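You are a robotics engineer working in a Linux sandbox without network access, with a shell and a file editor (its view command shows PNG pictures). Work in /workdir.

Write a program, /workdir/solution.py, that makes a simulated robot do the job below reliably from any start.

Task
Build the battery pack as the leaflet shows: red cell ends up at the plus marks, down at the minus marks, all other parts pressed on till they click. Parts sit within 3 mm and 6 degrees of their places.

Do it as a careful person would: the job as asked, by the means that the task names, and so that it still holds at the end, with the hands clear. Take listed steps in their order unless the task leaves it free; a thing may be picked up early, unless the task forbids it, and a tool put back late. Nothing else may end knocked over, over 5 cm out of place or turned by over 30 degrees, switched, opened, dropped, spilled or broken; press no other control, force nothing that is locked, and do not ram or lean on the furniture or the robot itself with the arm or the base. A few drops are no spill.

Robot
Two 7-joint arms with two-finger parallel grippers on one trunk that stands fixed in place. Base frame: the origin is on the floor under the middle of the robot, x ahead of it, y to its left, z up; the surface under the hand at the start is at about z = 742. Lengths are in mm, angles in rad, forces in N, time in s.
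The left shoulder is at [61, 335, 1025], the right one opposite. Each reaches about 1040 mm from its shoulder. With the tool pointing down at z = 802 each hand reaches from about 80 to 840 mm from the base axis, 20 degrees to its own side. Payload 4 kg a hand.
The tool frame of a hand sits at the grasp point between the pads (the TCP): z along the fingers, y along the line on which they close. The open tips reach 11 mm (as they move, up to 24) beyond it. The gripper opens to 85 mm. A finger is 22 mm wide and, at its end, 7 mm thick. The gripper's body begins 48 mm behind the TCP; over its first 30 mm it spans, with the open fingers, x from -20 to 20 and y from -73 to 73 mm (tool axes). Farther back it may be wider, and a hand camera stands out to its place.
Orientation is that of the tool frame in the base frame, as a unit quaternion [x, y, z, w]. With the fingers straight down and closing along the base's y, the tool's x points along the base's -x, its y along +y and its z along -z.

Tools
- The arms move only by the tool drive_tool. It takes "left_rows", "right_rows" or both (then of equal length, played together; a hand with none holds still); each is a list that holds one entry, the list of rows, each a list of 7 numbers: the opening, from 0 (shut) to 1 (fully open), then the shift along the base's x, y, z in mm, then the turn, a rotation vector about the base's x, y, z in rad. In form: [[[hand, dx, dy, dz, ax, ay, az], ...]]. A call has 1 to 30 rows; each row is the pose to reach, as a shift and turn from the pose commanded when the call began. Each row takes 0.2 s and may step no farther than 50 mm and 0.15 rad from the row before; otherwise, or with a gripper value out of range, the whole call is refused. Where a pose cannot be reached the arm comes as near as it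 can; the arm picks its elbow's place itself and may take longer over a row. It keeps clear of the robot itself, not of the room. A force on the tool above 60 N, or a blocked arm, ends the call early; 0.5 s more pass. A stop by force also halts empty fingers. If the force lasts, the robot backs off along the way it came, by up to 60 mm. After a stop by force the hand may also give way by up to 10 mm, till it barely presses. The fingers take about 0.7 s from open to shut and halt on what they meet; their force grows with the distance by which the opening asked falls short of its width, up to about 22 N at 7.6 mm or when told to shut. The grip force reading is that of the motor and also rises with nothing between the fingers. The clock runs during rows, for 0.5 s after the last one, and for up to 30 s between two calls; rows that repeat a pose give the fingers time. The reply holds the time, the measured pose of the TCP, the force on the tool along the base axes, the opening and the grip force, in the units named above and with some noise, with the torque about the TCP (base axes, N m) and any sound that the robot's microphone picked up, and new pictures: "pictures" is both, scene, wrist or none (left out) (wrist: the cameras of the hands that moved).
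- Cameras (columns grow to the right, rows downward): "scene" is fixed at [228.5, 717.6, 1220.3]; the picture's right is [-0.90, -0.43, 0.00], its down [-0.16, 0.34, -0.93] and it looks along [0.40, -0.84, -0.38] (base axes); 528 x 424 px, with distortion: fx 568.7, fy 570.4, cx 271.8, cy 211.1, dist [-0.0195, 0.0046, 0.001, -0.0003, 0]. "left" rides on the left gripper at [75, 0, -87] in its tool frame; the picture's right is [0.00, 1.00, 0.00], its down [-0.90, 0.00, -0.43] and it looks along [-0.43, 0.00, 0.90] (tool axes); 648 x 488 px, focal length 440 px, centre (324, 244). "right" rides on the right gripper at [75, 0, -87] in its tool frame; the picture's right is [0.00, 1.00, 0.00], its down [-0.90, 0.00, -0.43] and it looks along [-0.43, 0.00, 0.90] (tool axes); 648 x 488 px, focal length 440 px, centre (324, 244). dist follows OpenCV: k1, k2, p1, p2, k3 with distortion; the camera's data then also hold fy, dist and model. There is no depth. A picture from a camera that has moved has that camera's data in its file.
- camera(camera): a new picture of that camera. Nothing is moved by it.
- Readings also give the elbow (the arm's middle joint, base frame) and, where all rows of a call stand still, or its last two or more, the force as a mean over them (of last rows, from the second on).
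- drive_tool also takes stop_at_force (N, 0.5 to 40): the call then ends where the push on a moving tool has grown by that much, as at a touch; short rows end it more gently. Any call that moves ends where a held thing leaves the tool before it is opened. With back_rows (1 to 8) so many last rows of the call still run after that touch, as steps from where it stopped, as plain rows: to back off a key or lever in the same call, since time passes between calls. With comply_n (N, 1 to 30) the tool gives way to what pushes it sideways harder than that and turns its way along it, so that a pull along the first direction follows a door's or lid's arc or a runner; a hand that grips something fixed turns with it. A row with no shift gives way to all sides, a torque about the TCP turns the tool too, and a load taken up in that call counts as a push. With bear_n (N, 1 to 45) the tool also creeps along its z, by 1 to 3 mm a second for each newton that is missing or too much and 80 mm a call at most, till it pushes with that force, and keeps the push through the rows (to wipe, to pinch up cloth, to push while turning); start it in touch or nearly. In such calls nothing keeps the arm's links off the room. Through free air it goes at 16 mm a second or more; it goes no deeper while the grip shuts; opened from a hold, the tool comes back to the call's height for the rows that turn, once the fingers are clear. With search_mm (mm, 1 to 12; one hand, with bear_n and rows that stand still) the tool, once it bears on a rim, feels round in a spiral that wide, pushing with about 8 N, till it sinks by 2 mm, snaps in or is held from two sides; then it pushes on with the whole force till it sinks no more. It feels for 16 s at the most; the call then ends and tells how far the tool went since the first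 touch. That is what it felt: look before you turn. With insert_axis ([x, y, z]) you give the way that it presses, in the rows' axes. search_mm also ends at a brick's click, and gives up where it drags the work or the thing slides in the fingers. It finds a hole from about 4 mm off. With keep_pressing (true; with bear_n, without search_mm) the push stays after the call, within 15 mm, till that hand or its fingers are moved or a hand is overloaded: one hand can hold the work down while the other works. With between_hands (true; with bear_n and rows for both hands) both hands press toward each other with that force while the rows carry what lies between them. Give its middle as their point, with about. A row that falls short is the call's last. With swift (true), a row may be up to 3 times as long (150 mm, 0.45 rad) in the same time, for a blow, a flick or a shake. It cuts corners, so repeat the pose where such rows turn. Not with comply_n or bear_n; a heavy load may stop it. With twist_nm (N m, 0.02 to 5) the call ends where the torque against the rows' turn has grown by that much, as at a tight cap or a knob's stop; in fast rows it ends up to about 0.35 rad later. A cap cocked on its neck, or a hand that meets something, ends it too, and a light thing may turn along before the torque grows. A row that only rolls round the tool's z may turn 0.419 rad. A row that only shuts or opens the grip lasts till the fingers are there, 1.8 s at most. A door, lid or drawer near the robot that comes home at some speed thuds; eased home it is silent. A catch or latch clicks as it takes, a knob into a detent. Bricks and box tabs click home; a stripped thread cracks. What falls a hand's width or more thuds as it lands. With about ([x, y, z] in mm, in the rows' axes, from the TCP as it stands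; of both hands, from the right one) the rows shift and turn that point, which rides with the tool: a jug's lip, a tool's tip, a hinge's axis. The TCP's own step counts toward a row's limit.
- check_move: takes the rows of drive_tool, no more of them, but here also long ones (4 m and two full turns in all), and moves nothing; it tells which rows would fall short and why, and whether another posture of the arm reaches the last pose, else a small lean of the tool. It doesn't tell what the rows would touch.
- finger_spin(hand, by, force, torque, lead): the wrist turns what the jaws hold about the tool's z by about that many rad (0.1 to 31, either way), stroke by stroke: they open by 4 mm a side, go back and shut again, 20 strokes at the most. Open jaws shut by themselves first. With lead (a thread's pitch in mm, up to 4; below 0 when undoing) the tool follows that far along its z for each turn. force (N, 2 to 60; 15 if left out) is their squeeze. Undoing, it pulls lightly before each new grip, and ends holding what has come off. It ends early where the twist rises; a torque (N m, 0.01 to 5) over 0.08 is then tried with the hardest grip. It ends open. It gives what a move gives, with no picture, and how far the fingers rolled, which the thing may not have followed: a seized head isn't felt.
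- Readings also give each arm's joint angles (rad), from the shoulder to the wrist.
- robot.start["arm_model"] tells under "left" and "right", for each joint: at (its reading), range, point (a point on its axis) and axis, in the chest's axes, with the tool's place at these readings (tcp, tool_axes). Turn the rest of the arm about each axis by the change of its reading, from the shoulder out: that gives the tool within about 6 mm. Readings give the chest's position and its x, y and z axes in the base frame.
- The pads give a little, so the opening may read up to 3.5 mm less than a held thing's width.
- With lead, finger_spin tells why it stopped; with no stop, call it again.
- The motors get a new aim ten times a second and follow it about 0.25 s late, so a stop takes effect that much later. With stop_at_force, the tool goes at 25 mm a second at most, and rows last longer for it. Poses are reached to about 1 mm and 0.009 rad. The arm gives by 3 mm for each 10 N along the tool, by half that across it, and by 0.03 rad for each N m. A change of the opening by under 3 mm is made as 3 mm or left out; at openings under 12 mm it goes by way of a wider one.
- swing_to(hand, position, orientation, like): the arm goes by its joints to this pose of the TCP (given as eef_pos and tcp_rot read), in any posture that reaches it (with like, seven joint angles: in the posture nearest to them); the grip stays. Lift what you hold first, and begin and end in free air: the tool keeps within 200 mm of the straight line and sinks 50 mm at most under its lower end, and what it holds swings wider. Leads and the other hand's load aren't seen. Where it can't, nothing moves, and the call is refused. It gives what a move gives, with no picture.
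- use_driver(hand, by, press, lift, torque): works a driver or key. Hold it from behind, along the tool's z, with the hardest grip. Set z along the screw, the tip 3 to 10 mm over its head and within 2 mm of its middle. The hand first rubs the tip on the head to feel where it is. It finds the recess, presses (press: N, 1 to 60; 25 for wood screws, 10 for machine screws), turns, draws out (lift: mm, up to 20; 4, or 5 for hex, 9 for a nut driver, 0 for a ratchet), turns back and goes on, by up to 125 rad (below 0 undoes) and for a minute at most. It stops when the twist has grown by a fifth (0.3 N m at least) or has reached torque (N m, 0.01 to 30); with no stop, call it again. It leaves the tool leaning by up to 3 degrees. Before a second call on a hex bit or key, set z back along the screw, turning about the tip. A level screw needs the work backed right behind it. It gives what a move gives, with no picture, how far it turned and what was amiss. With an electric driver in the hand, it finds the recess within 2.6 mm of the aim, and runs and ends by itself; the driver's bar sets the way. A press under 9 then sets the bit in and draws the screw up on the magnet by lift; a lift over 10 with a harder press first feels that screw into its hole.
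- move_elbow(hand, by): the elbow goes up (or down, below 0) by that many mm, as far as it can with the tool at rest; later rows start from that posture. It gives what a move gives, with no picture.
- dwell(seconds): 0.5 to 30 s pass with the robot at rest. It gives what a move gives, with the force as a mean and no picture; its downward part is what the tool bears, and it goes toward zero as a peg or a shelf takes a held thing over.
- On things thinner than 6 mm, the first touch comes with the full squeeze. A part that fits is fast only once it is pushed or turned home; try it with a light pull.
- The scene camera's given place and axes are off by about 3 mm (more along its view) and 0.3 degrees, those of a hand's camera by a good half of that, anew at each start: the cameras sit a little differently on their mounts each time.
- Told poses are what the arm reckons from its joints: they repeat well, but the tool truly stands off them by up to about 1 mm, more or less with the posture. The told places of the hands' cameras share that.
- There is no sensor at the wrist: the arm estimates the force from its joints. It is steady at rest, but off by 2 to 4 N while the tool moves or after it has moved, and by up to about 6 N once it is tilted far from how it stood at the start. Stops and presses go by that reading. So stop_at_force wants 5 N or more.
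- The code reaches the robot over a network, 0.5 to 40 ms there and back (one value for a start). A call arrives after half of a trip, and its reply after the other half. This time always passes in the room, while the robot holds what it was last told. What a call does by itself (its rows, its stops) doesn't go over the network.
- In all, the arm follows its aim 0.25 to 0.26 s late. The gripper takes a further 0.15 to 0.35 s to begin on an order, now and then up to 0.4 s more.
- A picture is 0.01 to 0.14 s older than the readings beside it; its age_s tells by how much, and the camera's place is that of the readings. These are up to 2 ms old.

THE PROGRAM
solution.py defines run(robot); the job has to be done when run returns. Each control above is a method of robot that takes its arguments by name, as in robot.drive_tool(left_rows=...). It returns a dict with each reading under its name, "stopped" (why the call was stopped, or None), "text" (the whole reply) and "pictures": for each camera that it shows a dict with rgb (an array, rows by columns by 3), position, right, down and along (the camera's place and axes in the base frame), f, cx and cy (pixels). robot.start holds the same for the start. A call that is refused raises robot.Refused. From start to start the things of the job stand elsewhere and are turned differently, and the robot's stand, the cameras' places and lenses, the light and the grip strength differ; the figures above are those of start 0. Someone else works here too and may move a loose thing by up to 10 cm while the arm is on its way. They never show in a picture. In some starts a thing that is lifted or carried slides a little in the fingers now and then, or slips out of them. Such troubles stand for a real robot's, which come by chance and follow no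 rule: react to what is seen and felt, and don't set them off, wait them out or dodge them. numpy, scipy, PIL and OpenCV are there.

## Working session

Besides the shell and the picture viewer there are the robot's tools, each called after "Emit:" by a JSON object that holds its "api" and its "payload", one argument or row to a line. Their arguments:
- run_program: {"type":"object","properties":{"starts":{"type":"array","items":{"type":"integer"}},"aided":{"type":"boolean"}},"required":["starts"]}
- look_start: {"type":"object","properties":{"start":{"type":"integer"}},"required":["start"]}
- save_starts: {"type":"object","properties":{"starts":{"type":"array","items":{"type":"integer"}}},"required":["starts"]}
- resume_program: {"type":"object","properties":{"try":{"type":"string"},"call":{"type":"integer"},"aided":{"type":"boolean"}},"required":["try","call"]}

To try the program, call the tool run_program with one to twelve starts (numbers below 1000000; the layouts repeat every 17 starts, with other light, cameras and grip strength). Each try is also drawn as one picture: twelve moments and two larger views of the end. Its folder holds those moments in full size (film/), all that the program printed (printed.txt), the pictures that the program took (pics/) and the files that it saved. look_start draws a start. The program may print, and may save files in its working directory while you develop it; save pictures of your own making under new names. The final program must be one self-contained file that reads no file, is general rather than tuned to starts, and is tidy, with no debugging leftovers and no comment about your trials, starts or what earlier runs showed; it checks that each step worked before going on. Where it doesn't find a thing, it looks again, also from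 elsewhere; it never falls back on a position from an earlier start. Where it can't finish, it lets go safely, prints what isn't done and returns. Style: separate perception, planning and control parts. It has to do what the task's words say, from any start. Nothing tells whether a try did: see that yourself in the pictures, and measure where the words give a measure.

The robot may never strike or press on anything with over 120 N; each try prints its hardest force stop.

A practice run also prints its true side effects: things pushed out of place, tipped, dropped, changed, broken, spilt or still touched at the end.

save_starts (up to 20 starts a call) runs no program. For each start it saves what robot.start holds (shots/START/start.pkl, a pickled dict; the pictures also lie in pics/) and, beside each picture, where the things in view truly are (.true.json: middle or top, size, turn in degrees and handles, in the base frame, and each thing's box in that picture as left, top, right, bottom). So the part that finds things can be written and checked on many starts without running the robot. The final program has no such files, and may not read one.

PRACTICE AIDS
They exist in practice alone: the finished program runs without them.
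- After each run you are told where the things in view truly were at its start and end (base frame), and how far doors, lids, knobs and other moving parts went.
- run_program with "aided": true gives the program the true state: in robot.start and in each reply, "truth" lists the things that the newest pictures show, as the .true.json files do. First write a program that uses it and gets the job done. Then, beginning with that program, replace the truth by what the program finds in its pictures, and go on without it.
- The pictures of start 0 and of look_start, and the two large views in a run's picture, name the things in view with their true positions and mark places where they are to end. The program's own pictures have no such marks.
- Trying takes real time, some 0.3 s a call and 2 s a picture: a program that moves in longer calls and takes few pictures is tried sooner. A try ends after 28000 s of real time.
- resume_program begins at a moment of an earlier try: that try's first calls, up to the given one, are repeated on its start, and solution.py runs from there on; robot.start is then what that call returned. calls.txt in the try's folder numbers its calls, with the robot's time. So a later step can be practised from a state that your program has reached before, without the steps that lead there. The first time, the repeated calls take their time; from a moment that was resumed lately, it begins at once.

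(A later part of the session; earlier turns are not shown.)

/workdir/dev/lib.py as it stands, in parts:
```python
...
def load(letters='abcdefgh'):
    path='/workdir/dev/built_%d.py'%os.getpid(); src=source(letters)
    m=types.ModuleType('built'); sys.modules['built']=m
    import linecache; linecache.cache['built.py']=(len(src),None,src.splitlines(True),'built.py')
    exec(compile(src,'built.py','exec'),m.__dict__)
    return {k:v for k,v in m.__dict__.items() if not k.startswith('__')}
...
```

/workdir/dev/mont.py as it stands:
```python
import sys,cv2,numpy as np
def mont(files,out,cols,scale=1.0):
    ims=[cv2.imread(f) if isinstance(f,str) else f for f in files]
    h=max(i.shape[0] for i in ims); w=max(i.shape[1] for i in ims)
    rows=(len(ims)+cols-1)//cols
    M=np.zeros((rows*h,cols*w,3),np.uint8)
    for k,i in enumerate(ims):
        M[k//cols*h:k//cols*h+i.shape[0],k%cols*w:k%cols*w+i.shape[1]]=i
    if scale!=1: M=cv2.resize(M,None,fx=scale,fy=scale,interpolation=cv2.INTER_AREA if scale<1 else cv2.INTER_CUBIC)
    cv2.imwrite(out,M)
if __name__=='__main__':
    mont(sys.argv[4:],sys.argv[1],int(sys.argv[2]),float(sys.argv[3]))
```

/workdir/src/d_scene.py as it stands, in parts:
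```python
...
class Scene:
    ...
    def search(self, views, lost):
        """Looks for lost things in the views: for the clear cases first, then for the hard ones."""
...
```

```bash
cd /workdir; cat src/g_rig.py src/h_build.py
```

```text
# ======================================================================================
# Control: the robot's basic moves
# ======================================================================================

class Rig:
    """The robot, moved by absolute poses."""

    def __init__(self, robot):
        self.robot, self.reading = robot, dict(robot.start)
        self.aim = {hand: self.tool(hand) for hand in HANDS}
        self.opening = {hand: 1.0 for hand in HANDS}
        self.clicks = 0

    def tool(self, hand):
        return pose(self.reading[hand + "_eef_pos"],
                    Rotation.from_quat(self.reading[hand + "_tcp_rot"]).as_matrix())

    def joints(self, hand):
        return np.array(self.reading[hand + "_joint angles"])

    def width(self, hand):
        return self.reading[hand + "_width"]

    def force(self, hand):
        return np.array(self.reading[hand + "_contact_force"])

    def call(self, control, **arguments):
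        """Returns why the call was stopped, or None."""
        try:
            reply = control(**arguments)
        except self.robot.Refused as refusal:
            raise Trouble(f"the robot refused a move: {refusal}") from None
        self.reading.update(reply)
        self.clicks += bool(re.search("heard.*(snap|click)", reply["text"]))
        LOG('   ', control.__name__, reply['time_s'], reply['stopped'] or '', [l for l in reply['text'].split('\n') if ':' not in l or not l.startswith(('left', 'right', 'chest', 'time', 'stopped'))])
        return reply["stopped"]

    def drive(self, hand, *goals, width=None, step=45.0, **options):
        """Goes through some poses by straight lines. Returns why it stopped, or None."""
        if width is not None:
            self.opening[hand] = 0.0 if width <= 0 else min((width + 1.2) / 88, 1.0)
        start, rows = self.aim[hand], [np.zeros(6)]
        for goal in goals or [start]:
            way = np.r_[(goal - start)[:3, 3], rotation_between(start, goal)]
            count = max(np.linalg.norm((way - rows[-1])[:3]) / step, np.linalg.norm((way - rows[-1])[3:]) / 0.1, 1)
            rows.extend(np.linspace(rows[-1], way, math.ceil(count) + 1)[1:])
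        stopped = self.call(self.robot.drive_tool, **options,
                            **{hand + "_rows": [[[self.opening[hand], *row.tolist()] for row in rows[1:]]]})
        if not stopped:
            self.aim[hand] = goal
        elif "on the row's line" in stopped:
            along = unit((rows[-1] - rows[-2])[:3])
            self.aim[hand] = shift(*along * (along @ (self.tool(hand) - goal)[:3, 3])) @ goal
        else:
            self.aim[hand] = self.tool(hand)
        return stopped

    def swing(self, hand, goal, joints):
        """Goes by the joints to a pose. Returns why it stopped, or None."""
        stopped = self.call(self.robot.swing_to, hand=hand, position=goal[:3, 3].tolist(), like=joints.tolist(),
                            orientation=Rotation.from_matrix(goal[:3, :3]).as_quat().tolist())
        self.aim[hand] = self.tool(hand) if stopped else goal
        return stopped

    def shot(self, hand):
        reply = self.robot.camera(camera=hand)
        picture = reply["pictures"][hand]
        self.last_shot, self.last_hand, self.truth = (picture, self.tool(hand), self.width(hand)), hand, reply.get('truth')  # DEV
        return Shot(picture, self.tool(hand), self.width(hand))


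# ======================================================================================
# Control: the job
# ======================================================================================

SURVEY = [("left", tool_down((480, 170, 1080), 40)), ("left", tool_down((630, 70, 1070), 35)),
          ("left", tool_down((400, -20, 1080), 90)), ("right", tool_down((400, -80, 1080), -90)),
          ("right", tool_down((500, -250, 1080), -80)), ("right", tool_down((670, -290, 1070), -40)),
          ("right", tool_down((610, -70, 1070), -25))]
WIDE_OPEN = 86.0
TOUCH = 8.0         # the force that ends a move where nothing should be in the way
DOWN = 4.5          # a part that is felt to stand higher than this over its place is not home
DRAG = 22.0         # how far a fingertip draws a part that can't be gripped
ATTEMPTS = 20       # carries and fresh starts for one seat


@dataclass
class Load:
    """A part in a hand."""
    thing: Thing
    hand: str
    grip: Grip
    frame: np.ndarray       # in the tool's frame, as last seen
    taken: np.ndarray       # the same, as it was taken or has slid since


class Builder:
    """Looks, plans and moves, one part after the other."""

    def __init__(self, robot):
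        self.rig = Rig(robot)
        self.arms = {hand: Arm(robot.start, hand) for hand in HANDS}
        self.cameras = {hand: HandCamera() for hand in HANDS}
        self.scene = self.planner = self.load = None
        self.away = set(HANDS)      # the hands that are not parked
        self.tours = 0
        self.bumped = False         # a hand has met something that the scene does not know of

    # ---- moving ------------------------------------------------------------------

    def posture(self, hand, tool):
        return self.arms[hand].solve(tool[None])[0][0]

    def move(self, hand, *goals, **options):
        """A straight move that should meet nothing."""
        self.check(self.rig.drive(hand, *goals, **options))

    def check(self, stopped=None):
        load = self.load
        if load and (self.rig.width(load.hand) < 4 or "left the tool" in (stopped or "")):
            self.unload().lose()
            raise Trouble(f"the {load.thing.kind.name} slipped out of the hand")
        if stopped:
            self.bumped = True
            raise Trouble(stopped)

    def unload(self):
        """Hands the load back to the scene, at the pose in which it was held."""
        load, self.load = self.load, None
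        load.thing.frame = self.rig.tool(load.hand) @ load.frame
        self.scene.things.append(load.thing)
        return load.thing

    def holds(self, hand):
        return self.load is not None and self.load.hand == hand

    def swing(self, hand, tool):
        """Goes to a pose in free air on a way that keeps clear of everything known."""
        way = [self.posture(hand, tool)]
        if self.scene:
            load = [carry(self.load.frame, studs(self.load.thing.kind.shape.solids, 9.0))] if self.holds(hand) else []
            router = Router(self.arms[hand], self.scene, round(self.rig.width(hand)), load)
            way = router.route(self.rig.joints(hand), way[0], self.posture(hand, HUB[hand]))
        if not way:
            self.move(hand, shift(z=40.0 * (self.rig.aim[hand][2, 3] < HUB[hand][2, 3])) @ self.rig.aim[hand])
            raise Trouble("the arm has no free way")
        for joints in way[:-1]:
            self.hop(hand, joints)
        self.hop(hand, way[-1], tool)

    def hop(self, hand, joints, tool=None, splits=3):
        """One swing to a posture; two shorter ones where the robot refuses it."""
        try:
            stopped = self.rig.swing(hand, self.arms[hand].forward(joints[None])[0][0] if tool is None else tool, joints)
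        except Trouble:
            LOG('REFUSED', self.rig.joints(hand), joints.round(2))
            if not splits:
                raise
            self.hop(hand, (self.rig.joints(hand) + joints) / 2, None, splits - 1)
            return self.hop(hand, joints, tool, splits - 1)
        self.check(stopped)

    def park(self, hand):
        if hand in self.away:
            self.swing(hand, PARK[hand])
            self.away.discard(hand)

    def travel(self, hand, tool):
        """Brings a hand to a pose over the table, with the other one out of its way."""
        self.park(other(hand))
        self.away.add(hand)
        self.swing(hand, tool)

    @contextmanager
    def visit(self, hold, hover, dodge=0.0):
        """Brings a hand over a place for some work down there, and up again however that ends."""
        hand, load = hold.hand, self.load
        try:
            self.travel(hand, hover)
        except Trouble:
            self.planner.setbacks += [hold] * (self.load is load)
            raise
        try:
            yield
        finally:
            back = self.rig.aim[hand] @ shift(z=-dodge)
            top = shift(z=max((hover - back)[2, 3], 0)) @ back
            stopped = self.rig.drive(hand, back, top, step=20)
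            if stopped:
                self.rig.drive(hand, top, step=20)
            self.check(stopped)

    # ---- looking -----------------------------------------------------------------

    def look(self, hand):
        view = self.cameras[hand].view(self.rig.shot(hand))
        KEEP(self, view)
        return view

    def looks(self, viewpoints):
        """Yields the views from those of some hands and tool poses that can be reached."""
        for hand, tool in viewpoints:
            with suppress(Trouble):
                self.travel(hand, tool)
                if not self.holds(hand) and self.rig.width(hand) < WIDE_OPEN - 5:
                    self.move(hand, width=WIDE_OPEN)
                view = self.look(hand)
                if self.holds(hand):
                    view.hidden |= view.cover(self.load.thing.kind.shape, view.tool @ self.load.frame, grow=6)
                yield view

    def survey(self):
        """The first look at the table."""
        start = self.rig.robot.start
        shots = [(hand, Shot(start["pictures"][hand], self.rig.tool(hand), self.rig.width(hand))) for hand in HANDS]
        for hand, tool in SURVEY:
            self.travel(hand, tool)
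            shots.append((hand, self.rig.shot(hand)))
        for hand in HANDS:
            self.cameras[hand].calibrate([shot for owner, shot in shots if owner == hand])
        views = [self.cameras[hand].view(shot) for hand, shot in shots]
        self.scene = Scene(views)
        self.scene.search(views, self.scene.things)
        self.planner = Planner(self.arms, self.scene, self.rig.joints)
        if any(thing.frame is None for thing in self.scene.things):
            self.tour()

    def tour(self):
        """Looks over the whole table again, each time from other places."""
        self.tours, self.bumped = self.tours + 1, False
        lower, roll = shift(z=-25 * (self.tours % 3)), turn("z", 12 * (self.tours % 4) - 18)
        if views := list(self.looks((hand, lower @ tool @ roll) for hand, tool in SURVEY)):
            self.scene.review(views)

    def look_round(self, thing):
        """Looks for a lost thing near where it was, from more and more sides, and then everywhere."""
        point, views = np.r_[thing.last_seen[:2, 3], TABLE_Z], []
        for view in self.looks(self.planner.viewpoints(point)):
            views.append(view)
            if len(views) > 1:
                self.scene.review(views, point)
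            if thing.frame is not None:
                return
        self.tour()
        thing.last_seen = None

    def find(self, *names):
        """Looks for all that was lost, and makes sure that a thing of each of some kinds is known."""
        for thing in self.scene.missing():
            if thing.frame is None:
                self.look_round(thing)
        if self.bumped or not all(map(self.scene.known, names)):
            self.tour()
        for name in names:
            if not self.scene.known(name):
                raise Trouble(f"the {name} is not to be found")

    def watch_load(self, *anchors):
        """Sees anew, in one picture, how the load sits in the hand and where some things are."""
        load = self.load
        view = self.look(load.hand)
        load.frame = self.scene.in_hand(load.thing.kind, load.taken, view, load.grip.firm)
        if spread(load.thing.kind.shape, load.frame, load.taken) > 4.5:
            load.taken = load.frame
        for thing in anchors:
            if not self.scene.track(thing, [view], [(load.thing.kind.shape, view.tool @ load.frame)]):
                raise Trouble(f"the {thing.kind.name} is not where it was")

    # ---- handling ----------------------------------------------------------------

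    def sight(self, thing, hand):
        """Takes a close look at a thing that the hand is about to touch."""
        before = thing.frame
        if not self.scene.track(thing, [self.look(hand)]) or spread(thing.kind.shape, thing.frame, before) > 6:
            raise Trouble(f"the {thing.kind.name} is not where it was")

    def take(self, thing, hold):
        hand = hold.hand
        with self.visit(hold, shift(z=LIFT) @ hold.tool):
            self.move(hand, width=hold.opening)
            thing.frame = hold.frame
            self.sight(thing, hand)
            tool = thing.frame @ hold.grip.tool
            thing.lose()
            if not self.rig.drive(hand, shift(z=LIFT - 25) @ tool, tool, stop_at_force=TOUCH):
                self.rig.drive(hand, width=0)
            LOG('grip', self.rig.width(hand), 'servo', (self.rig.tool(hand) - tool)[:3, 3].round(1), self.rig.force(hand))
            if abs(self.rig.width(hand) - hold.grip.width) > 4:
                self.rig.drive(hand, width=hold.opening)
                self.planner.setbacks.append(hold)
                raise Trouble(f"the fingers missed the {thing.kind.name}")
            error = (inverse(self.rig.tool(hand)) @ tool)[:3, 3] * (1, 0, 1)
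            frame = shift(*error) @ inverse(hold.grip.tool)
            self.scene.things.remove(thing)
            self.load = Load(thing, hand, hold.grip, frame, frame)

    def tool_for(self, frame, height=0.0):
        """The tool pose that has the load at a height over a pose."""
        return shift(z=height) @ frame @ inverse(self.load.frame)

    def offset(self, frame):
        """How far the load is from a pose."""
        return (self.rig.tool(self.load.hand) @ self.load.frame - frame)[:3, 3]

    def lower(self, frame, height, force, step):
        """Lowers the load to a height over a pose, or till it bears with a force. Returns whether it bore."""
        stopped = self.rig.drive(self.load.hand, self.tool_for(frame, height), step=step, stop_at_force=force)
        self.check()
        return bool(stopped)

    def release(self, opening):
        hand = self.load.hand
        self.unload()
        self.rig.drive(hand, width=opening)

    def set_down(self, hold):
        thing = self.load.thing
        with self.visit(hold, self.tool_for(hold.frame, LIFT)):
            self.watch_load()
            self.move(hold.hand, self.tool_for(hold.frame, LIFT - 20))
            if not self.lower(hold.frame, 8, TOUCH, 45):
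                self.lower(hold.frame, -12, 5, 1.0)
            LOG('set down', self.offset(hold.frame).round(1), self.rig.force(hold.hand))
            if self.offset(hold.frame)[2] > 15:
                self.planner.setbacks.append(hold)
                self.bumped = True
                raise Trouble(f"something lies where the {thing.kind.name} was to go")
            self.release(hold.opening)
        self.scene.settle(thing)

    def line_up(self, goal, height):
        """Holds the load over a pose. Returns the pose to aim at, which makes up for the arm's lag."""
        hand = self.load.hand
        for _ in range(3):
            lag = ((self.rig.aim[hand] - self.rig.tool(hand)) @ self.load.frame)[:2, 3]
            aim = shift(*np.clip(lag, -1, 1)) @ goal
            self.move(hand, self.tool_for(aim, height), step=12)
            LOG('lag', lag.round(1), 'now', self.offset(goal).round(1))
            if np.linalg.norm(self.offset(goal)[:2]) < 1.0:
                break
        return aim

    def push_home(self, hand, depth, force):
        """Pushes down with up to a force, and eases off again. As the arm gives outward, the push leans inward."""
        rig, start, travel = self.rig, self.rig.aim[hand], depth + 0.6 * force
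        way = 0.2 * unit((self.arms[hand].shoulder - start[:3, 3]) * (1, 1, 0)) - UP
        if not rig.drive(hand, shift(*travel * way) @ start, step=max(1.3, travel / 27), stop_at_force=force):
            LOG('no stop', rig.force(hand), (rig.tool(hand) - rig.aim[hand])[:3, 3].round(1))
            rig.drive(hand, shift(*(start - rig.tool(hand))[2, 3] * way) @ start)

    def try_in(self, seat, goal):
        """Lowers the load into its seat and, once it has caught there, pushes it on. Returns whether it is down."""
        clicks = self.rig.clicks
        bore = self.lower(self.line_up(goal, seat.entry + 4), -14, 14, 1.3)
        caught = bore and self.offset(goal)[2] < seat.catch
        LOG('ended', self.offset(goal).round(1), self.rig.force(self.load.hand), 'clicks', self.rig.clicks)
        if caught and seat.button and self.rig.clicks == clicks:
            self.push_home(self.load.hand, max(self.offset(goal)[2], 0), 30)
            caught = self.offset(goal)[2] < DOWN
            LOG('pushed', self.offset(goal).round(1), self.rig.force(self.load.hand), 'clicks', self.rig.clicks)
        return caught or self.rig.clicks > clicks

    def insert(self, seat, hold):
        """Puts the load into its seat. It is aimed from pictures, and felt for along the line they show worst."""
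        hand, base, shape = hold.hand, self.scene.base, seat.kind.shape
        place, hover = inverse(base.frame) @ hold.frame, seat.entry + 8
        dodge, across = shift(*-seat.dodge * hold.tool[:3, 2] * (1, 1, 0)), hold.frame[:3, 1]
        peek = shift(*seat.peek * across * np.sign(across @ (self.arms[hand].shoulder - hold.frame[:3, 3])))
        with self.visit(hold, peek @ dodge @ self.tool_for(hold.frame, LIFT), seat.dodge):
            self.watch_load(base)
            if spread(shape, self.load.frame, inverse(hold.grip.tool)) > 8 + 0.1 * shape.radius:
                raise Trouble(f"the {seat.kind.name} has slid too far in the fingers")
            high, low = (peek @ self.tool_for(base.frame @ place, height) for height in (LIFT - 3, hover))
            self.move(hand, dodge @ high, dodge @ low, low, stop_at_force=TOUCH)
            for aside in (0, 2, -2, 4, -4):
                self.watch_load(base)
                goal = shift(*aside * np.cross(hold.tool[:3, 1], UP)) @ base.frame @ place
                if seat.peek:
                    self.move(hand, self.tool_for(goal, hover), step=12)
                if self.try_in(seat, goal):
                    return self.release(hold.opening)
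                self.move(hand, self.tool_for(goal, hover), peek @ self.tool_for(goal, hover), step=12)
            self.planner.setbacks.append(hold)
            raise Trouble(f"{seat.label} would not go in")

    def touch(self, hand, tool, clearance):
        """Brings the fingertips down till they bear; the last of the way, they go slowly."""
        self.move(hand, shift(z=LIFT - 25) @ tool, shift(z=clearance) @ tool, stop_at_force=TOUCH)
        self.rig.drive(hand, shift(z=-12) @ tool, step=1.3, stop_at_force=TOUCH)

    def press(self, thing, seat):
        """Presses on a part with the shut fingertips, harder than any catch needs. Returns whether it is down."""
        base, clicks = self.scene.base, self.rig.clicks
        hold = self.planner.pressing(thing, base.frame @ seat.frame @ shift(*seat.button), self.away)
        hand, place = hold.hand, inverse(base.frame) @ hold.tool
        self.move(hand, width=0)
        with self.visit(hold, shift(z=LIFT) @ hold.tool):
            self.sight(base, hand)
            tool = base.frame @ place
            self.touch(hand, tool, seat.entry + 5)
            self.push_home(hand, seat.catch, 36)
            height = (self.rig.tool(hand) - tool)[2, 3] + PRESS_GAP
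            LOG('pressed', (self.rig.tool(hand) - tool)[:3, 3].round(1) + (0, 0, 2.5), self.rig.force(hand), 'clicks', self.rig.clicks)
        self.move(hand, width=WIDE_OPEN)
        return self.rig.clicks > clicks or abs(height) < DOWN

    def dislodge(self, thing):
        """Draws a part that no grip fits toward the open, with the shut fingertips on its top."""
        try:
            hold, way = self.planner.dragging(thing)
            LOG('DRAG', hold.hand, hold.frame[:3, 3].round(), way.round(2))
            self.move(hold.hand, width=0)
            with self.visit(hold, shift(z=LIFT) @ hold.tool):
                self.sight(thing, hold.hand)
                self.touch(hold.hand, hold.tool, 5)
                start = shift(z=-1.5) @ self.rig.aim[hold.hand]
                self.rig.drive(hold.hand, start, shift(*DRAG * way) @ start, step=4, stop_at_force=25)
        finally:
            thing.lose()

    # ---- the steps of the leaflet ------------------------------------------------

    def attempt(self, seat):
        """One go at a seat. Returns the part once it is home, and None if it has only come nearer to that."""
        scene, clicks = self.scene, self.rig.clicks
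        self.find("base")
        if self.load:
            self.set_down(self.planner.aside(self.load))
        self.find("base", seat.kind.name)
        thing = scene.occupant(seat)
        if thing and (not seat.button or self.press(thing, seat)):
            return thing
        thing, move = self.planner.choose(seat)
        LOG('PLAN', seat.label, thing.middle.round(), move.take.hand, 'seats' if move.seats else 'table', round(move.cost, 1), GRIPS[seat.kind.name].index(move.take.grip))
        if move.cost > HOPELESS:
            return self.dislodge(thing)
        self.take(thing, move.take)
        if not move.seats:
            return self.set_down(move.leave)
        self.insert(seat, move.leave)
        down = not seat.button or self.rig.clicks > clicks or self.press(thing, seat)
        seen = scene.confirm(thing, seat, [self.look(*self.away)])
        if (down and seen) or (seat.button and self.rig.clicks > clicks):
            return thing
        thing.lose()
        raise Trouble("it does not go home")

    def fill(self, seat):
        """Works at one seat till its part is home, and starts afresh after whatever goes wrong."""
        self.planner.setbacks.clear()
        trouble = None
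        for _ in range(ATTEMPTS):
            try:
                if thing := self.attempt(seat):
                    return self.scene.join(thing, seat)
            except Trouble as cause:
                LOG('TROUBLE', cause)
                trouble = cause
        raise Trouble(f"{seat.label} could not be fitted: {trouble}")

    def build(self):
        self.survey()
        for seat in SEATS:
            if seat not in self.scene.seated:
                self.fill(seat)

    def finish(self):
        """Lets go of what is still held, and clears the hands away."""
        with suppress(Trouble):
            if self.load:
                self.set_down(self.planner.aside(self.load))
        with suppress(Trouble):
            if self.load:
                hand, top = self.load.hand, self.rig.aim[self.load.hand]
                self.rig.drive(hand, shift(z=TABLE_Z - top[2, 3]) @ top, stop_at_force=5)
                self.release(self.load.grip.width + 14)
                self.rig.drive(hand, top, step=20)
        for hand in HANDS:
            with suppress(Trouble):
                self.park(hand)


def run(robot):
    builder = Builder(robot)
    try:
        builder.build()
        print("The battery pack is built.")
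    except Trouble as trouble:
        seated = builder.scene.seated if builder.scene else ()
        print(f"Stopped: {trouble}. Not fitted: {', '.join(seat.label for seat in SEATS if seat not in seated)}.")
    finally:
        builder.finish()
```

```bash
cd /workdir; cat dev/pl.py; echo ------; cat dev/pl3.py; echo -----; cat dev/lib.py; ls dev; ls
```

```text
from lib import *
def scene_of(s):
    path=f'data/scene{s}.pkl'
    if not os.path.exists(path):
        views,th,cams=survey(s); sc=Scene(views); pickle.dump(sc.room,open(path,'wb'))
    sc=object.__new__(Scene); sc.room=pickle.load(open(path,'rb'))
    sc.things=[Thing(KINDS[n],f) for n,f in pickle.load(open(f'data/sc{s}.pkl','rb'))]
    sc.base=sc.things[0]
    return sc
def pitch(T): return np.degrees(np.arccos(np.clip(-T[2,2],-1,1)))
if __name__=='__main__':
  verbose='-v' in sys.argv
  for s in [int(a) for a in sys.argv[1:] if a!='-v']:
    sc=scene_of(s); st=pickle.load(open(f'shots/{s}/start.pkl','rb')); arms={h:Arm(st,h) for h in HANDS}
    park={h:arms[h].solve(tool_down((290,330*k,1100),70*k)[None])[0][0] for h,k in zip(HANDS,(1,-1))}
    hub={h:arms[h].solve(tool_down((420,150*k,1050),70*k)[None])[0][0] for h,k in zip(HANDS,(1,-1))}
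    q=dict(park); pl=Planner(arms,sc,lambda h:q[h]); base=sc.all('base')[0]; out=[]; t00=time.time()
    for seat in SEATS:
        for hop in range(4):
            t0=time.time()
            try: thing,mv=pl.choose([t for t in sc.all(seat.kind.name) if t.seat is None],seat)
            except Trouble as e: out.append(f'FAIL {seat.label}'); break
            h=mv.take.hand; a=arms[h]
            for o in HANDS:
                if o!=h: q[o]=park[o]
            q1=a.solve((shift(z=LIFT)@mv.take.tool)[None])[0][0]; q2=a.solve((shift(z=LIFT)@mv.leave.tool)[None])[0][0]
            r1=Router(a,sc,mv.take.opening,[]).route(q[h],q1,hub[h]); f0=thing.frame; thing.frame=None
            r2=Router(a,sc,mv.take.grip.width,[carry(inverse(mv.take.grip.tool),studs(thing.kind.shape.solids,8))]).route(q1,q2,hub[h])
            q[h]=q2; thing.frame=mv.leave.frame
            line=f'{seat.kind.name} {h[0]} c{mv.cost:.0f} p{pitch(mv.take.tool):.0f}/{pitch(mv.leave.tool):.0f} w{mv.take.grip.width:.0f}+{mv.take.opening-mv.take.grip.width:.0f}/{mv.leave.opening-mv.take.grip.width:.0f} r{r1 and len(r1)}/{r2 and len(r2)}'+('' if mv.seats else ' ->table %s'%mv.leave.frame[:2,3].round())
            if verbose: print(line,f0[:3,3],round(time.time()-t0,1))
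            elif mv.cost>21 or r1 is None or r2 is None: out.append(line)
            if mv.seats: thing.seat=seat; break
    print('==',s,round(time.time()-t00),'; '.join(out))
------
from lib import *
v,sc,ld=kept('032_start14',63)
arms={h:Arm(sc.start,h) for h in HANDS}
pl=Planner(arms,sc,lambda h:arms[h].solve(PARK[h][None])[0][0])
for t in sc.things: print(t.kind.name,t.frame is not None and t.middle)
print(sc.room.low,sc.room.high,sc.room.fixtures[2][1][:3,3])
seat=SEATS[-1]; th=sc.all('fuse')[0]; fr=sc.base.frame@seat.frame; rel=pl.relief(fr[:3,3],th)
for i,g in enumerate(GRIPS['fuse'][:30]):
  for tw in TWINS['fuse']:
    T=fr@tw@g.tool; T[:2,3]-=seat.dodge*T[:2,2]
    p=np.degrees(np.arccos(-T[2,2]))
    if p<62:
        f,b=hand_points(g.width,g.width+6)
        print(i,'pitch %.0f'%p,'z',T[:2,2],'cam up %.1f'%T[2,0],[(h,pl.posture_cost(h,T[None]),arms[h].solve(T[None])[0][0]) for h in ('right',)],pl.posture_cost('left',T[None]),rel.grade(T[None],f,1.5),rel.grade(T[None],b,4.))
-----
import sys,os,pickle,json,time,types
sys.path.insert(0,'/workdir/dev')
import numpy as np, cv2
from mont import mont
np.set_printoptions(suppress=True,linewidth=170,precision=2)
def source(letters='abcdefgh'):
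    return ''.join(open('/workdir/src/'+f).read() for f in sorted(os.listdir('/workdir/src')) if f[0] in letters and f.endswith('.py'))
def load(letters='abcdefgh'):
    path='/workdir/dev/built_%d.py'%os.getpid(); src=source(letters)
    m=types.ModuleType('built'); sys.modules['built']=m
    import linecache; linecache.cache['built.py']=(len(src),None,src.splitlines(True),'built.py')
    exec(compile(src,'built.py','exec'),m.__dict__)
    return {k:v for k,v in m.__dict__.items() if not k.startswith('__')}
G=load(); globals().update(G)
LOG=sys.modules['built'].LOG=print
def survey(s):
    D=pickle.load(open(f'/workdir/data/sv{s}.pkl','rb')); cams={h:HandCamera() for h in HANDS}
    for h in HANDS: cams[h].calibrate([Shot(d['pic'],d['tool'],d['width']) for d in D if d['hand']==h])
    views=[cams[d['hand']].view(Shot(d['pic'],d['tool'],d['width'])) for d in D]
    th={}
    for d in D:
        for t in d['truth'] or []: th[(t['name'],tuple(t['centre']))]=t
    return views,list(th.values()),cams
def draw(v,items,s=1,box=None,col=(255,0,255)):
    x0,y0,x1,y1=box or (0,0,648,488)
    im=cv2.resize((v.rgb[y0:y1,x0:x1,::-1]*255).clip(0,255).astype(np.uint8),None,fx=s,fy=s,interpolation=cv2.INTER_CUBIC)
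    for sh,T in items:
        e=(v.eye-T[:3,3])@T[:3,:3]; front=sh.normals@e>sh.offsets
        E=sh.edges[(front[sh.edges[:,2]]|front[sh.edges[:,3]])&~(front[sh.edges[:,2]]&front[sh.edges[:,3]]&((sh.normals[sh.edges[:,2]]*sh.normals[sh.edges[:,3]]).sum(1)>0.8))]
        P=np.vstack([np.linspace(sh.corners[a],sh.corners[b],int(np.clip(np.linalg.norm(sh.corners[a]-sh.corners[b])*s/2.5,2,400))) for a,b in E[:,:2]])
        d=np.linalg.norm(P-e,axis=1); dep,_=sh.cast(e,(P-e)/d[:,None]); P=P[dep>d-0.5]
        px,z=v.project(carry(T,P)); px=((px[z>10]+0.5-[x0,y0])*s-0.5).round().astype(int)
        px=px[(px>=0).all(1)&(px<im.shape[1::-1]).all(1)]; im[px[:,1],px[:,0]]=col
    return im
def around(v,P,w,h):
    u,r=v.project(np.array(P,float))[0]; x0=int(np.clip(u-w/2,0,648-w)); y0=int(np.clip(r-h/2,0,488-h)); return x0,y0,x0+w,y0+h
import glob
def kept(run,n):
    """view, scene, load of a kept picture"""
    D=pickle.load(open(glob.glob(f'/workdir/runs/{run}*')[0]+f'/view{n:03d}.pkl','rb'))
    v=View(Shot(*D['shot']),D['mount'][D['hand']],D['gains'])
    room=object.__new__(Room); room.find_leaflet=lambda views:D['room'][2]; room.place(*D['room'][:2],None)
    sc=object.__new__(Scene); sc.room=room; sc.things=[Thing(KINDS[n],f) for n,f in D['things']]; sc.base=sc.things[0]; sc.seated=set()
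    solids=list(BASE.solids)
    for seat,(n,place) in zip(SEATS,D['seated']):
        sc.seated.add(seat); solids+=[x.placed(place) for x in KINDS[n].shape.solids]
    sc.base.kind=replace(sc.base.kind,shape=Shape(solids,BASE.spacing)); sc.start=D.get('start')
    return v,sc,D['load'] and (KINDS[D['load'][0]],D['load'][1])
def sheet(ims,cols,path='/workdir/dev/m1.png',s=1):
    ims=[cv2.resize(i,None,fx=s,fy=s,interpolation=cv2.INTER_AREA) for i in ims]; ims+=[ims[0]*0]*(-len(ims)%cols)
    cv2.imwrite(path,np.vstack([np.hstack(ims[k:k+cols]) for k in range(0,len(ims),cols)]))
__pycache__
b1.py
ba.py
ba0.npy
c1.py
cache.py
cal.py
cal_cap.png
cal_fuse.png
cal_link.png
cal_module.png
col.pkl
col.py
col2.py
cov.py
d1.py
d2.py
d3.py
d4.py
d5.py
dall.sh
f1.py
ih.py
k1.py
k2.py
l1.py
l2.py
l3.py
lib.py
log.sh
m1.png
m2.png
m3.png
make.sh
map.py
meas.py
mont.py
o1.py
o2.py
o3.py
o4.py
o5.py
o6.py
o7.py
o8.py
o9.py
ov.py
p1.py
p2.py
pk.py
pl.py
pl2.py
pl3.py
resume.py
sd.py
sh.sh
src_v1
src_v2
st.py
stress.py
sv.py
sw.py
t.sh
tab.py
tb.py
tr.py
v.py
x_survey.py
xlib.py
z.py
zb.npy
zb.py
__pycache__
data
dev
pics
runs
shots
solution.py
src
start0
```

```bash
cd /workdir; cp -r src dev/src_v3; python dev/pl3.py 2>&1 | tail -40; python - <<'E'
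import pickle
s=pickle.load(open('shots/0/start.pkl','rb')); print(s['arm_model']['right']['range'])
E
cat dev/stress.py; ls runs | tail -30
```

```text
base [ 643.88 -171.42  794.8 ]
rack [610.69 161.68 751.74]
stand [ 724.3  -277.11  749.9 ]
fuse [ 526.94 -201.08  746.52]
module [649.31 -15.34 763.11]
[ 250. -543.] [1050.  266.] [ 913.34 -200.19  742.  ]
0 pitch 60 z [-0.87  0.03] cam up -0.9 [('right', array([inf]), array([-0.  ,  1.68, -0.  ,  0.  , -0.04,  2.51, -0.05]))] [inf] [4] [0]
0 pitch 60 z [ 0.87 -0.03] cam up -0.9 [('right', array([inf]), array([ 0.06,  1.07, -0.  ,  2.39,  3.06,  1.37, -0.03]))] [inf] [4] [0]
1 pitch 45 z [-0.71  0.02] cam up -0.7 [('right', array([inf]), array([-0.  ,  1.6 , -0.  ,  0.  , -0.03,  2.33, -0.04]))] [inf] [3] [3]
1 pitch 45 z [ 0.71 -0.02] cam up -0.7 [('right', array([inf]), array([ 0.04,  0.81, -0.  ,  2.27,  3.06,  0.73,  0.  ]))] [inf] [3] [5]
2 pitch 30 z [-0.5   0.02] cam up -0.5 [('right', array([inf]), array([-0.  ,  1.54, -0.  ,  0.  , -0.02,  2.13, -0.04]))] [inf] [0] [3]
2 pitch 30 z [ 0.5  -0.01] cam up -0.5 [('right', array([inf]), array([ 0.03,  0.72, -0.  ,  2.02,  2.91,  0.13,  0.18]))] [inf] [0] [3]
3 pitch 30 z [ 0.5  -0.01] cam up 0.5 [('right', array([inf]), array([ 0.03,  0.72, -0.  ,  2.02,  2.91,  0.13, -2.97]))] [inf] [0] [3]
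3 pitch 30 z [-0.5   0.02] cam up 0.5 [('right', array([inf]), array([-0.  ,  1.54, -0.  ,  0.  , -0.02,  2.13,  3.1 ]))] [inf] [0] [3]
4 pitch 45 z [ 0.71 -0.02] cam up 0.7 [('right', array([inf]), array([ 0.04,  0.81, -0.  ,  2.27,  3.06,  0.73, -3.14]))] [inf] [3] [5]
4 pitch 45 z [-0.71  0.02] cam up 0.7 [('right', array([inf]), array([-0.  ,  1.6 , -0.  ,  0.  , -0.03,  2.33,  3.1 ]))] [inf] [3] [5]
5 pitch 60 z [ 0.87 -0.03] cam up 0.9 [('right', array([inf]), array([ 0.06,  1.07, -0.  ,  2.39,  3.06,  1.37,  3.11]))] [inf] [4] [5]
5 pitch 60 z [-0.87  0.03] cam up 0.9 [('right', array([inf]), array([-0.  ,  1.68, -0.  ,  0.  , -0.04,  2.51,  3.1 ]))] [inf] [4] [0]
13 pitch 60 z [-0.87  0.03] cam up -0.9 [('right', array([inf]), array([-0.  ,  1.67, -0.  ,  0.  , -0.04,  2.52, -0.05]))] [inf] [4] [0]
13 pitch 60 z [ 0.87 -0.03] cam up -0.9 [('right', array([inf]), array([ 0.06,  1.05, -0.  ,  2.4 ,  3.06,  1.35, -0.03]))] [inf] [4] [0]
14 pitch 45 z [-0.71  0.02] cam up -0.7 [('right', array([inf]), array([-0.  ,  1.59, -0.  ,  0.  , -0.03,  2.33, -0.04]))] [inf] [3] [4]
14 pitch 45 z [ 0.71 -0.02] cam up -0.7 [('right', array([inf]), array([ 0.04,  0.79, -0.  ,  2.27,  3.06,  0.71,  0.01]))] [inf] [3] [5]
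15 pitch 30 z [-0.5   0.02] cam up -0.5 [('right', array([inf]), array([-0.  ,  1.53, -0.  ,  0.  , -0.02,  2.14, -0.04]))] [inf] [0] [3]
15 pitch 30 z [ 0.5  -0.01] cam up -0.5 [('right', array([inf]), array([ 0.03,  0.7 , -0.  ,  2.02,  2.87,  0.11,  0.22]))] [inf] [0] [3]
16 pitch 15 z [-0.26  0.01] cam up -0.3 [('right', array([0.29]), array([ 0.  ,  1.12, -0.  ,  0.83, -0.01,  1.45, -0.03]))] [inf] [0] [0]
16 pitch 15 z [ 0.26 -0.01] cam up -0.3 [('right', array([inf]), array([ 0.02,  0.75, -0.  ,  1.7 ,  0.03,  0.43,  3.07]))] [inf] [0] [0]
17 pitch 0 z [0. 0.] cam up 0.0 [('right', array([0.29]), array([ 0.01,  0.89, -0.  ,  1.33, -0.  ,  0.92, -0.04]))] [inf] [0] [0]
17 pitch 0 z [0. 0.] cam up -0.0 [('right', array([inf]), array([ 0.01,  0.89, -0.  ,  1.33, -0.  ,  0.92,  3.1 ]))] [inf] [0] [0]
18 pitch 15 z [ 0.26 -0.01] cam up 0.3 [('right', array([0.3]), array([ 0.02,  0.75, -0.  ,  1.7 ,  0.03,  0.43, -0.07]))] [inf] [0] [0]
18 pitch 15 z [-0.26  0.01] cam up 0.3 [('right', array([inf]), array([ 0.  ,  1.12, -0.  ,  0.83, -0.01,  1.45,  3.11]))] [inf] [0] [0]
19 pitch 30 z [ 0.5  -0.01] cam up 0.5 [('right', array([inf]), array([ 0.03,  0.7 , -0.  ,  2.02,  2.87,  0.11, -2.93]))] [inf] [0] [3]
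19 pitch 30 z [-0.5   0.02] cam up 0.5 [('right', array([inf]), array([-0.  ,  1.53, -0.  ,  0.  , -0.02,  2.14,  3.1 ]))] [inf] [0] [3]
20 pitch 45 z [ 0.71 -0.02] cam up 0.7 [('right', array([inf]), array([ 0.04,  0.79, -0.  ,  2.27,  3.06,  0.71, -3.14]))] [inf] [3] [5]
20 pitch 45 z [-0.71  0.02] cam up 0.7 [('right', array([inf]), array([-0.  ,  1.59, -0.  ,  0.  , -0.03,  2.33,  3.1 ]))] [inf] [3] [5]
21 pitch 60 z [ 0.87 -0.03] cam up 0.9 [('right', array([inf]), array([ 0.06,  1.05, -0.  ,  2.4 ,  3.06,  1.35,  3.11]))] [inf] [4] [5]
21 pitch 60 z [-0.87  0.03] cam up 0.9 [('right', array([inf]), array([-0.  ,  1.67, -0.  ,  0.  , -0.04,  2.52,  3.1 ]))] [inf] [4] [0]
[[-3.05433, 3.05433], [-2.19911, 2.19911], [-3.05433, 3.05433], [0.03491, 2.53073], [-3.05433, 3.05433], [-2.04204, 2.04204], [-3.05433, 3.05433]]
"""python dev/stress.py P KINDS [seed]: appends to solution.py a hook that drops carried parts (practice only)"""
import sys
open('/workdir/solution.py','a').write('''

_hop = Builder.hop
_RNG = []
_DROPS = {}
def hop(self, hand, joints, tool=None, splits=3):
    if not _RNG:
        _RNG.append(np.random.default_rng(int(abs(self.rig.robot.start["left_eef_pos"][0]) * 10) + %s))
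    rng = _RNG[0]
    if self.holds(hand) and splits == 3 and tool is not None and self.load.thing.kind.name in %r:
        key = len(self.scene.seated)
        if rng.random() < %s and _DROPS.get(key, 0) < 2:
            _DROPS[key] = _DROPS.get(key, 0) + 1
            now = self.rig.joints(hand)
            _hop(self, hand, now + rng.uniform(0.7, 0.99) * (joints - now))
            LOG('TROUBLE (made) drop at', self.rig.tool(hand)[:3, 3].round())
            self.rig.drive(hand, width=self.load.grip.width + 14)
            self.rig.drive(hand, width=0)
            self.check()
    _hop(self, hand, joints, tool, splits)
Builder.hop = hop
''' % (sys.argv[3] if len(sys.argv)>3 else 0, sys.argv[2].split(','), sys.argv[1]))
017_start0
018_start0
019_start0
020_start0
021_start0
022_start1
022_start2
022_start3
022_start5
022_start6
022_start8
023_start8
024_start8
025_start8
026_start8
027_start8
028_start1
029_start1
030_start0
030_start10
030_start11
030_start4
030_start7
030_start9
031_start4
032_start12
032_start13
032_start14
032_start15
032_start16
```

```bash
cd /workdir; cat dev/ih.py dev/tr.py dev/st.py; grep -h "in hand" runs/03[02]_*/log.txt | awk '{print $3}' | sort | uniq -c; grep "in hand" runs/03[02]_*/log.txt runs/022*/log.txt | python -c "
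import sys,re,numpy as np
for l in sys.stdin:
    a=re.findall(r'\[([^\]]*)\]',l); d=np.array(a[0].split(),float); r=np.array(a[1].split(),float)
    f=float(re.search('found ([\d.]+)',l).group(1))
    if np.linalg.norm(d)>3.5 or np.linalg.norm(r)>7 or f<0.45: print(l.strip()[5:].replace('/log.txt',''))
"
```

```text
"""in-hand fits from the grasp frame over all kept views: deviation of the part's lowest point"""
from lib import *
import collections
sys.modules['built'].LOG=lambda *a:None
R=collections.defaultdict(list); only=sys.argv[2:] 
for run in sorted(glob.glob(f'/workdir/runs/{sys.argv[1]}*')):
    run=run.split('/')[-1]; anchor=None
    for n in range(1,len(glob.glob(f'/workdir/runs/{run}/view*.pkl'))+1):
        D=pickle.load(open(f'/workdir/runs/{run}/view{n:03d}.pkl','rb'))
        if not D['load']: anchor=None; continue
        if anchor is None: anchor=D['load'][1]
        if only and D['load'][0] not in only: continue
        v,sc,ld=kept(run,n); k=ld[0]; sh=k.shape
        held=v.tool@anchor; others=sc.bodies(near=held[:3,3]); v.claim(others)
        q=float(os.environ["Q"]); doubt=[1.5,0.3,q,0.004,q/sh.radius,0.004]
        y=v.tool[:3,1]; side=unit(np.cross(y,carry(held,sh.centre[None])[0]-v.eye)); axes=np.c_[side,y,np.cross(side,y)]
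        f=fit_edges(sh,held,[v],doubt,others,axes,(14,7,4,2))
        g=fit_edges(sh,held,[v],[1.5,0.3,1.5,0.004,1.5/sh.radius,0.004],others,axes,(14,7,4,2))
        up=np.sign(held[2,2]) if abs(held[2,2])>.9 else 0
        if not up: continue
        tip=np.array([0,0,sh.corners[:,2].min() if up>0 else sh.corners[:,2].max()])
        d=carry(f.frame,tip[None])[0]-carry(held,tip[None])[0]
        x=unit(np.cross(v.tool[:3,1],UP))*-1
        row=[d@x,d@v.tool[:3,1],d[2],np.degrees(rotation_between(held,f.frame)@v.tool[:3,1]),f.found,g.found-f.found]
        R[k.name+('+' if up>0 else '-')].append(row)
        if only: print(run,n,np.array(row))
for k,r in R.items(): print(k,len(r),'mean',np.mean(r,0),'sd',np.std(r,0))
"""python dev/tr.py RUN word n..: truth in kept views"""
import sys,pickle,glob
a=sys.argv[1:]
for n in map(int,a[2:]):
    D=pickle.load(open(glob.glob(f'/workdir/runs/{a[0]}*')[0]+f'/view{n:03d}.pkl','rb'))
    print(n,[{k:v for k,v in t.items() if k not in('size','foot_top_z')} for t in D['truth'] or [] if a[1] in t['name']])
"""python dev/st.py RUN.. : insertion statistics"""
import sys,glob,re,collections
S=collections.defaultdict(list)
for r in sys.argv[1:]:
  for d in sorted(glob.glob(f'/workdir/runs/{r}_start*')):
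    cur=None
    for l in open(d+'/log.txt'):
        if l.startswith('PLAN'):
            k=re.search(r'(cell|holder|link|cap|module|fuse)',l).group(1); cur=[d.split('/')[-1],0,0,0,[]]; S[k].append(cur)
        elif l.startswith('VIEW'): v=int(l.split()[1])
        elif l.startswith('ended'): cur[1]+=1; cur[4].append(v)
        elif l.startswith('pushed'): cur[2]+=1
        elif l.startswith('pressed'): cur[3]+=1
for k,v in S.items():
    v=[x for x in v if x[1]]
    print(k,len(v),'tries',dict(collections.Counter(x[1] for x in v)),'pushed',sum(x[2] for x in v),'pressed',sum(x[3] for x in v),[(x[0],x[4]) for x in v if x[1]>1 or x[3]])
     22 cap
    173 cell
     36 fuse
     22 holder
     69 link
     23 module
030_start0:in hand fuse [-3.3 -0.3 -1.6] [ 0.  -3.  -0.1] found 0.61 len 310
030_start11:in hand fuse [ 3.4 -0.4  1. ] [-0.  4. -0.] found 0.94 len 504
030_start11:in hand fuse [ 3.5 -0.6  1. ] [ 0.   2.9 -0. ] found 0.93 len 506
030_start7:in hand fuse [1.1 0.5 0.2] [ 0.  -7.2 -0. ] found 0.85 len 526
030_start7:in hand fuse [ 5.  -0.  -0.7] [-0.   5.1  0. ] found 0.82 len 599
030_start7:in hand fuse [ 3.7  0.2 -4.2] [-0.1  7.4  0. ] found 0.52 len 637
030_start7:in hand fuse [-1.6 -0.  -4.5] [-0.  21.1 -0. ] found 0.61 len 597
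030_start9:in hand cap [-1.9 -0.2  0.3] [-0.  -7.6  0. ] found 0.63 len 364
030_start9:in hand cap [-2.   0.1  0.4] [-0.  -8.4  0. ] found 0.62 len 364
032_start12:in hand cell [ 3.  -0.2  6. ] [-0.  12.1 -0. ] found 0.85 len 332
032_start12:in hand fuse [3.7 0.3 0. ] [-0.1  1.9  0.1] found 0.83 len 574
032_start13:in hand cell [ 3.8  0.  -0.2] [ 0.1  6.  -0.1] found 0.77 len 564
032_start13:in hand fuse [5.1 0.2 5.3] [-0.  12.5  0. ] found 0.73 len 512
032_start13:in hand fuse [ 0.8  0.5 -4.4] [-0.   1.8  0. ] found 0.55 len 569
032_start15:in hand cell [ 0.9 -0.2 18.6] [ 0.2 -0.1 -0. ] found 0.70 len 567
032_start16:in hand holder [-0.3  0.6 10. ] [ 0.1 -0.1  0.1] found 0.83 len 2230
022_start1:in hand cap [-2.9 -0.1 -0.3] [ 0.  -8.7  0. ] found 0.82 len 438
022_start2:in hand fuse [-11.6  -0.2  13.3] [  0.  -11.9  -0. ] found 0.49 len 455
022_start2:in hand fuse [ 5.7  0.1 -3.9] [-0.   3.3  0. ] found 0.68 len 437
022_start2:in hand fuse [-3.3  0.1  2.7] [ 0.1 -1.5 -0.1] found 0.73 len 442
022_start5:in hand module [-0.3 -0.4  0.3] [-0.  -0.3 -0. ] found 0.44 len 749
022_start5:in hand fuse [-0.2 -0.4  1.4] [ -0.  -12.5   0. ] found 0.69 len 475
022_start6:in hand fuse [ 0.9 -0.3  2.4] [ 0.   8.3 -0.1] found 0.97 len 397
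022_start6:in hand fuse [-3.8  0.  -2.4] [ 0.  -9.7 -0.1] found 0.97 len 316<string>:5: SyntaxWarning: invalid escape sequence '\d'
```

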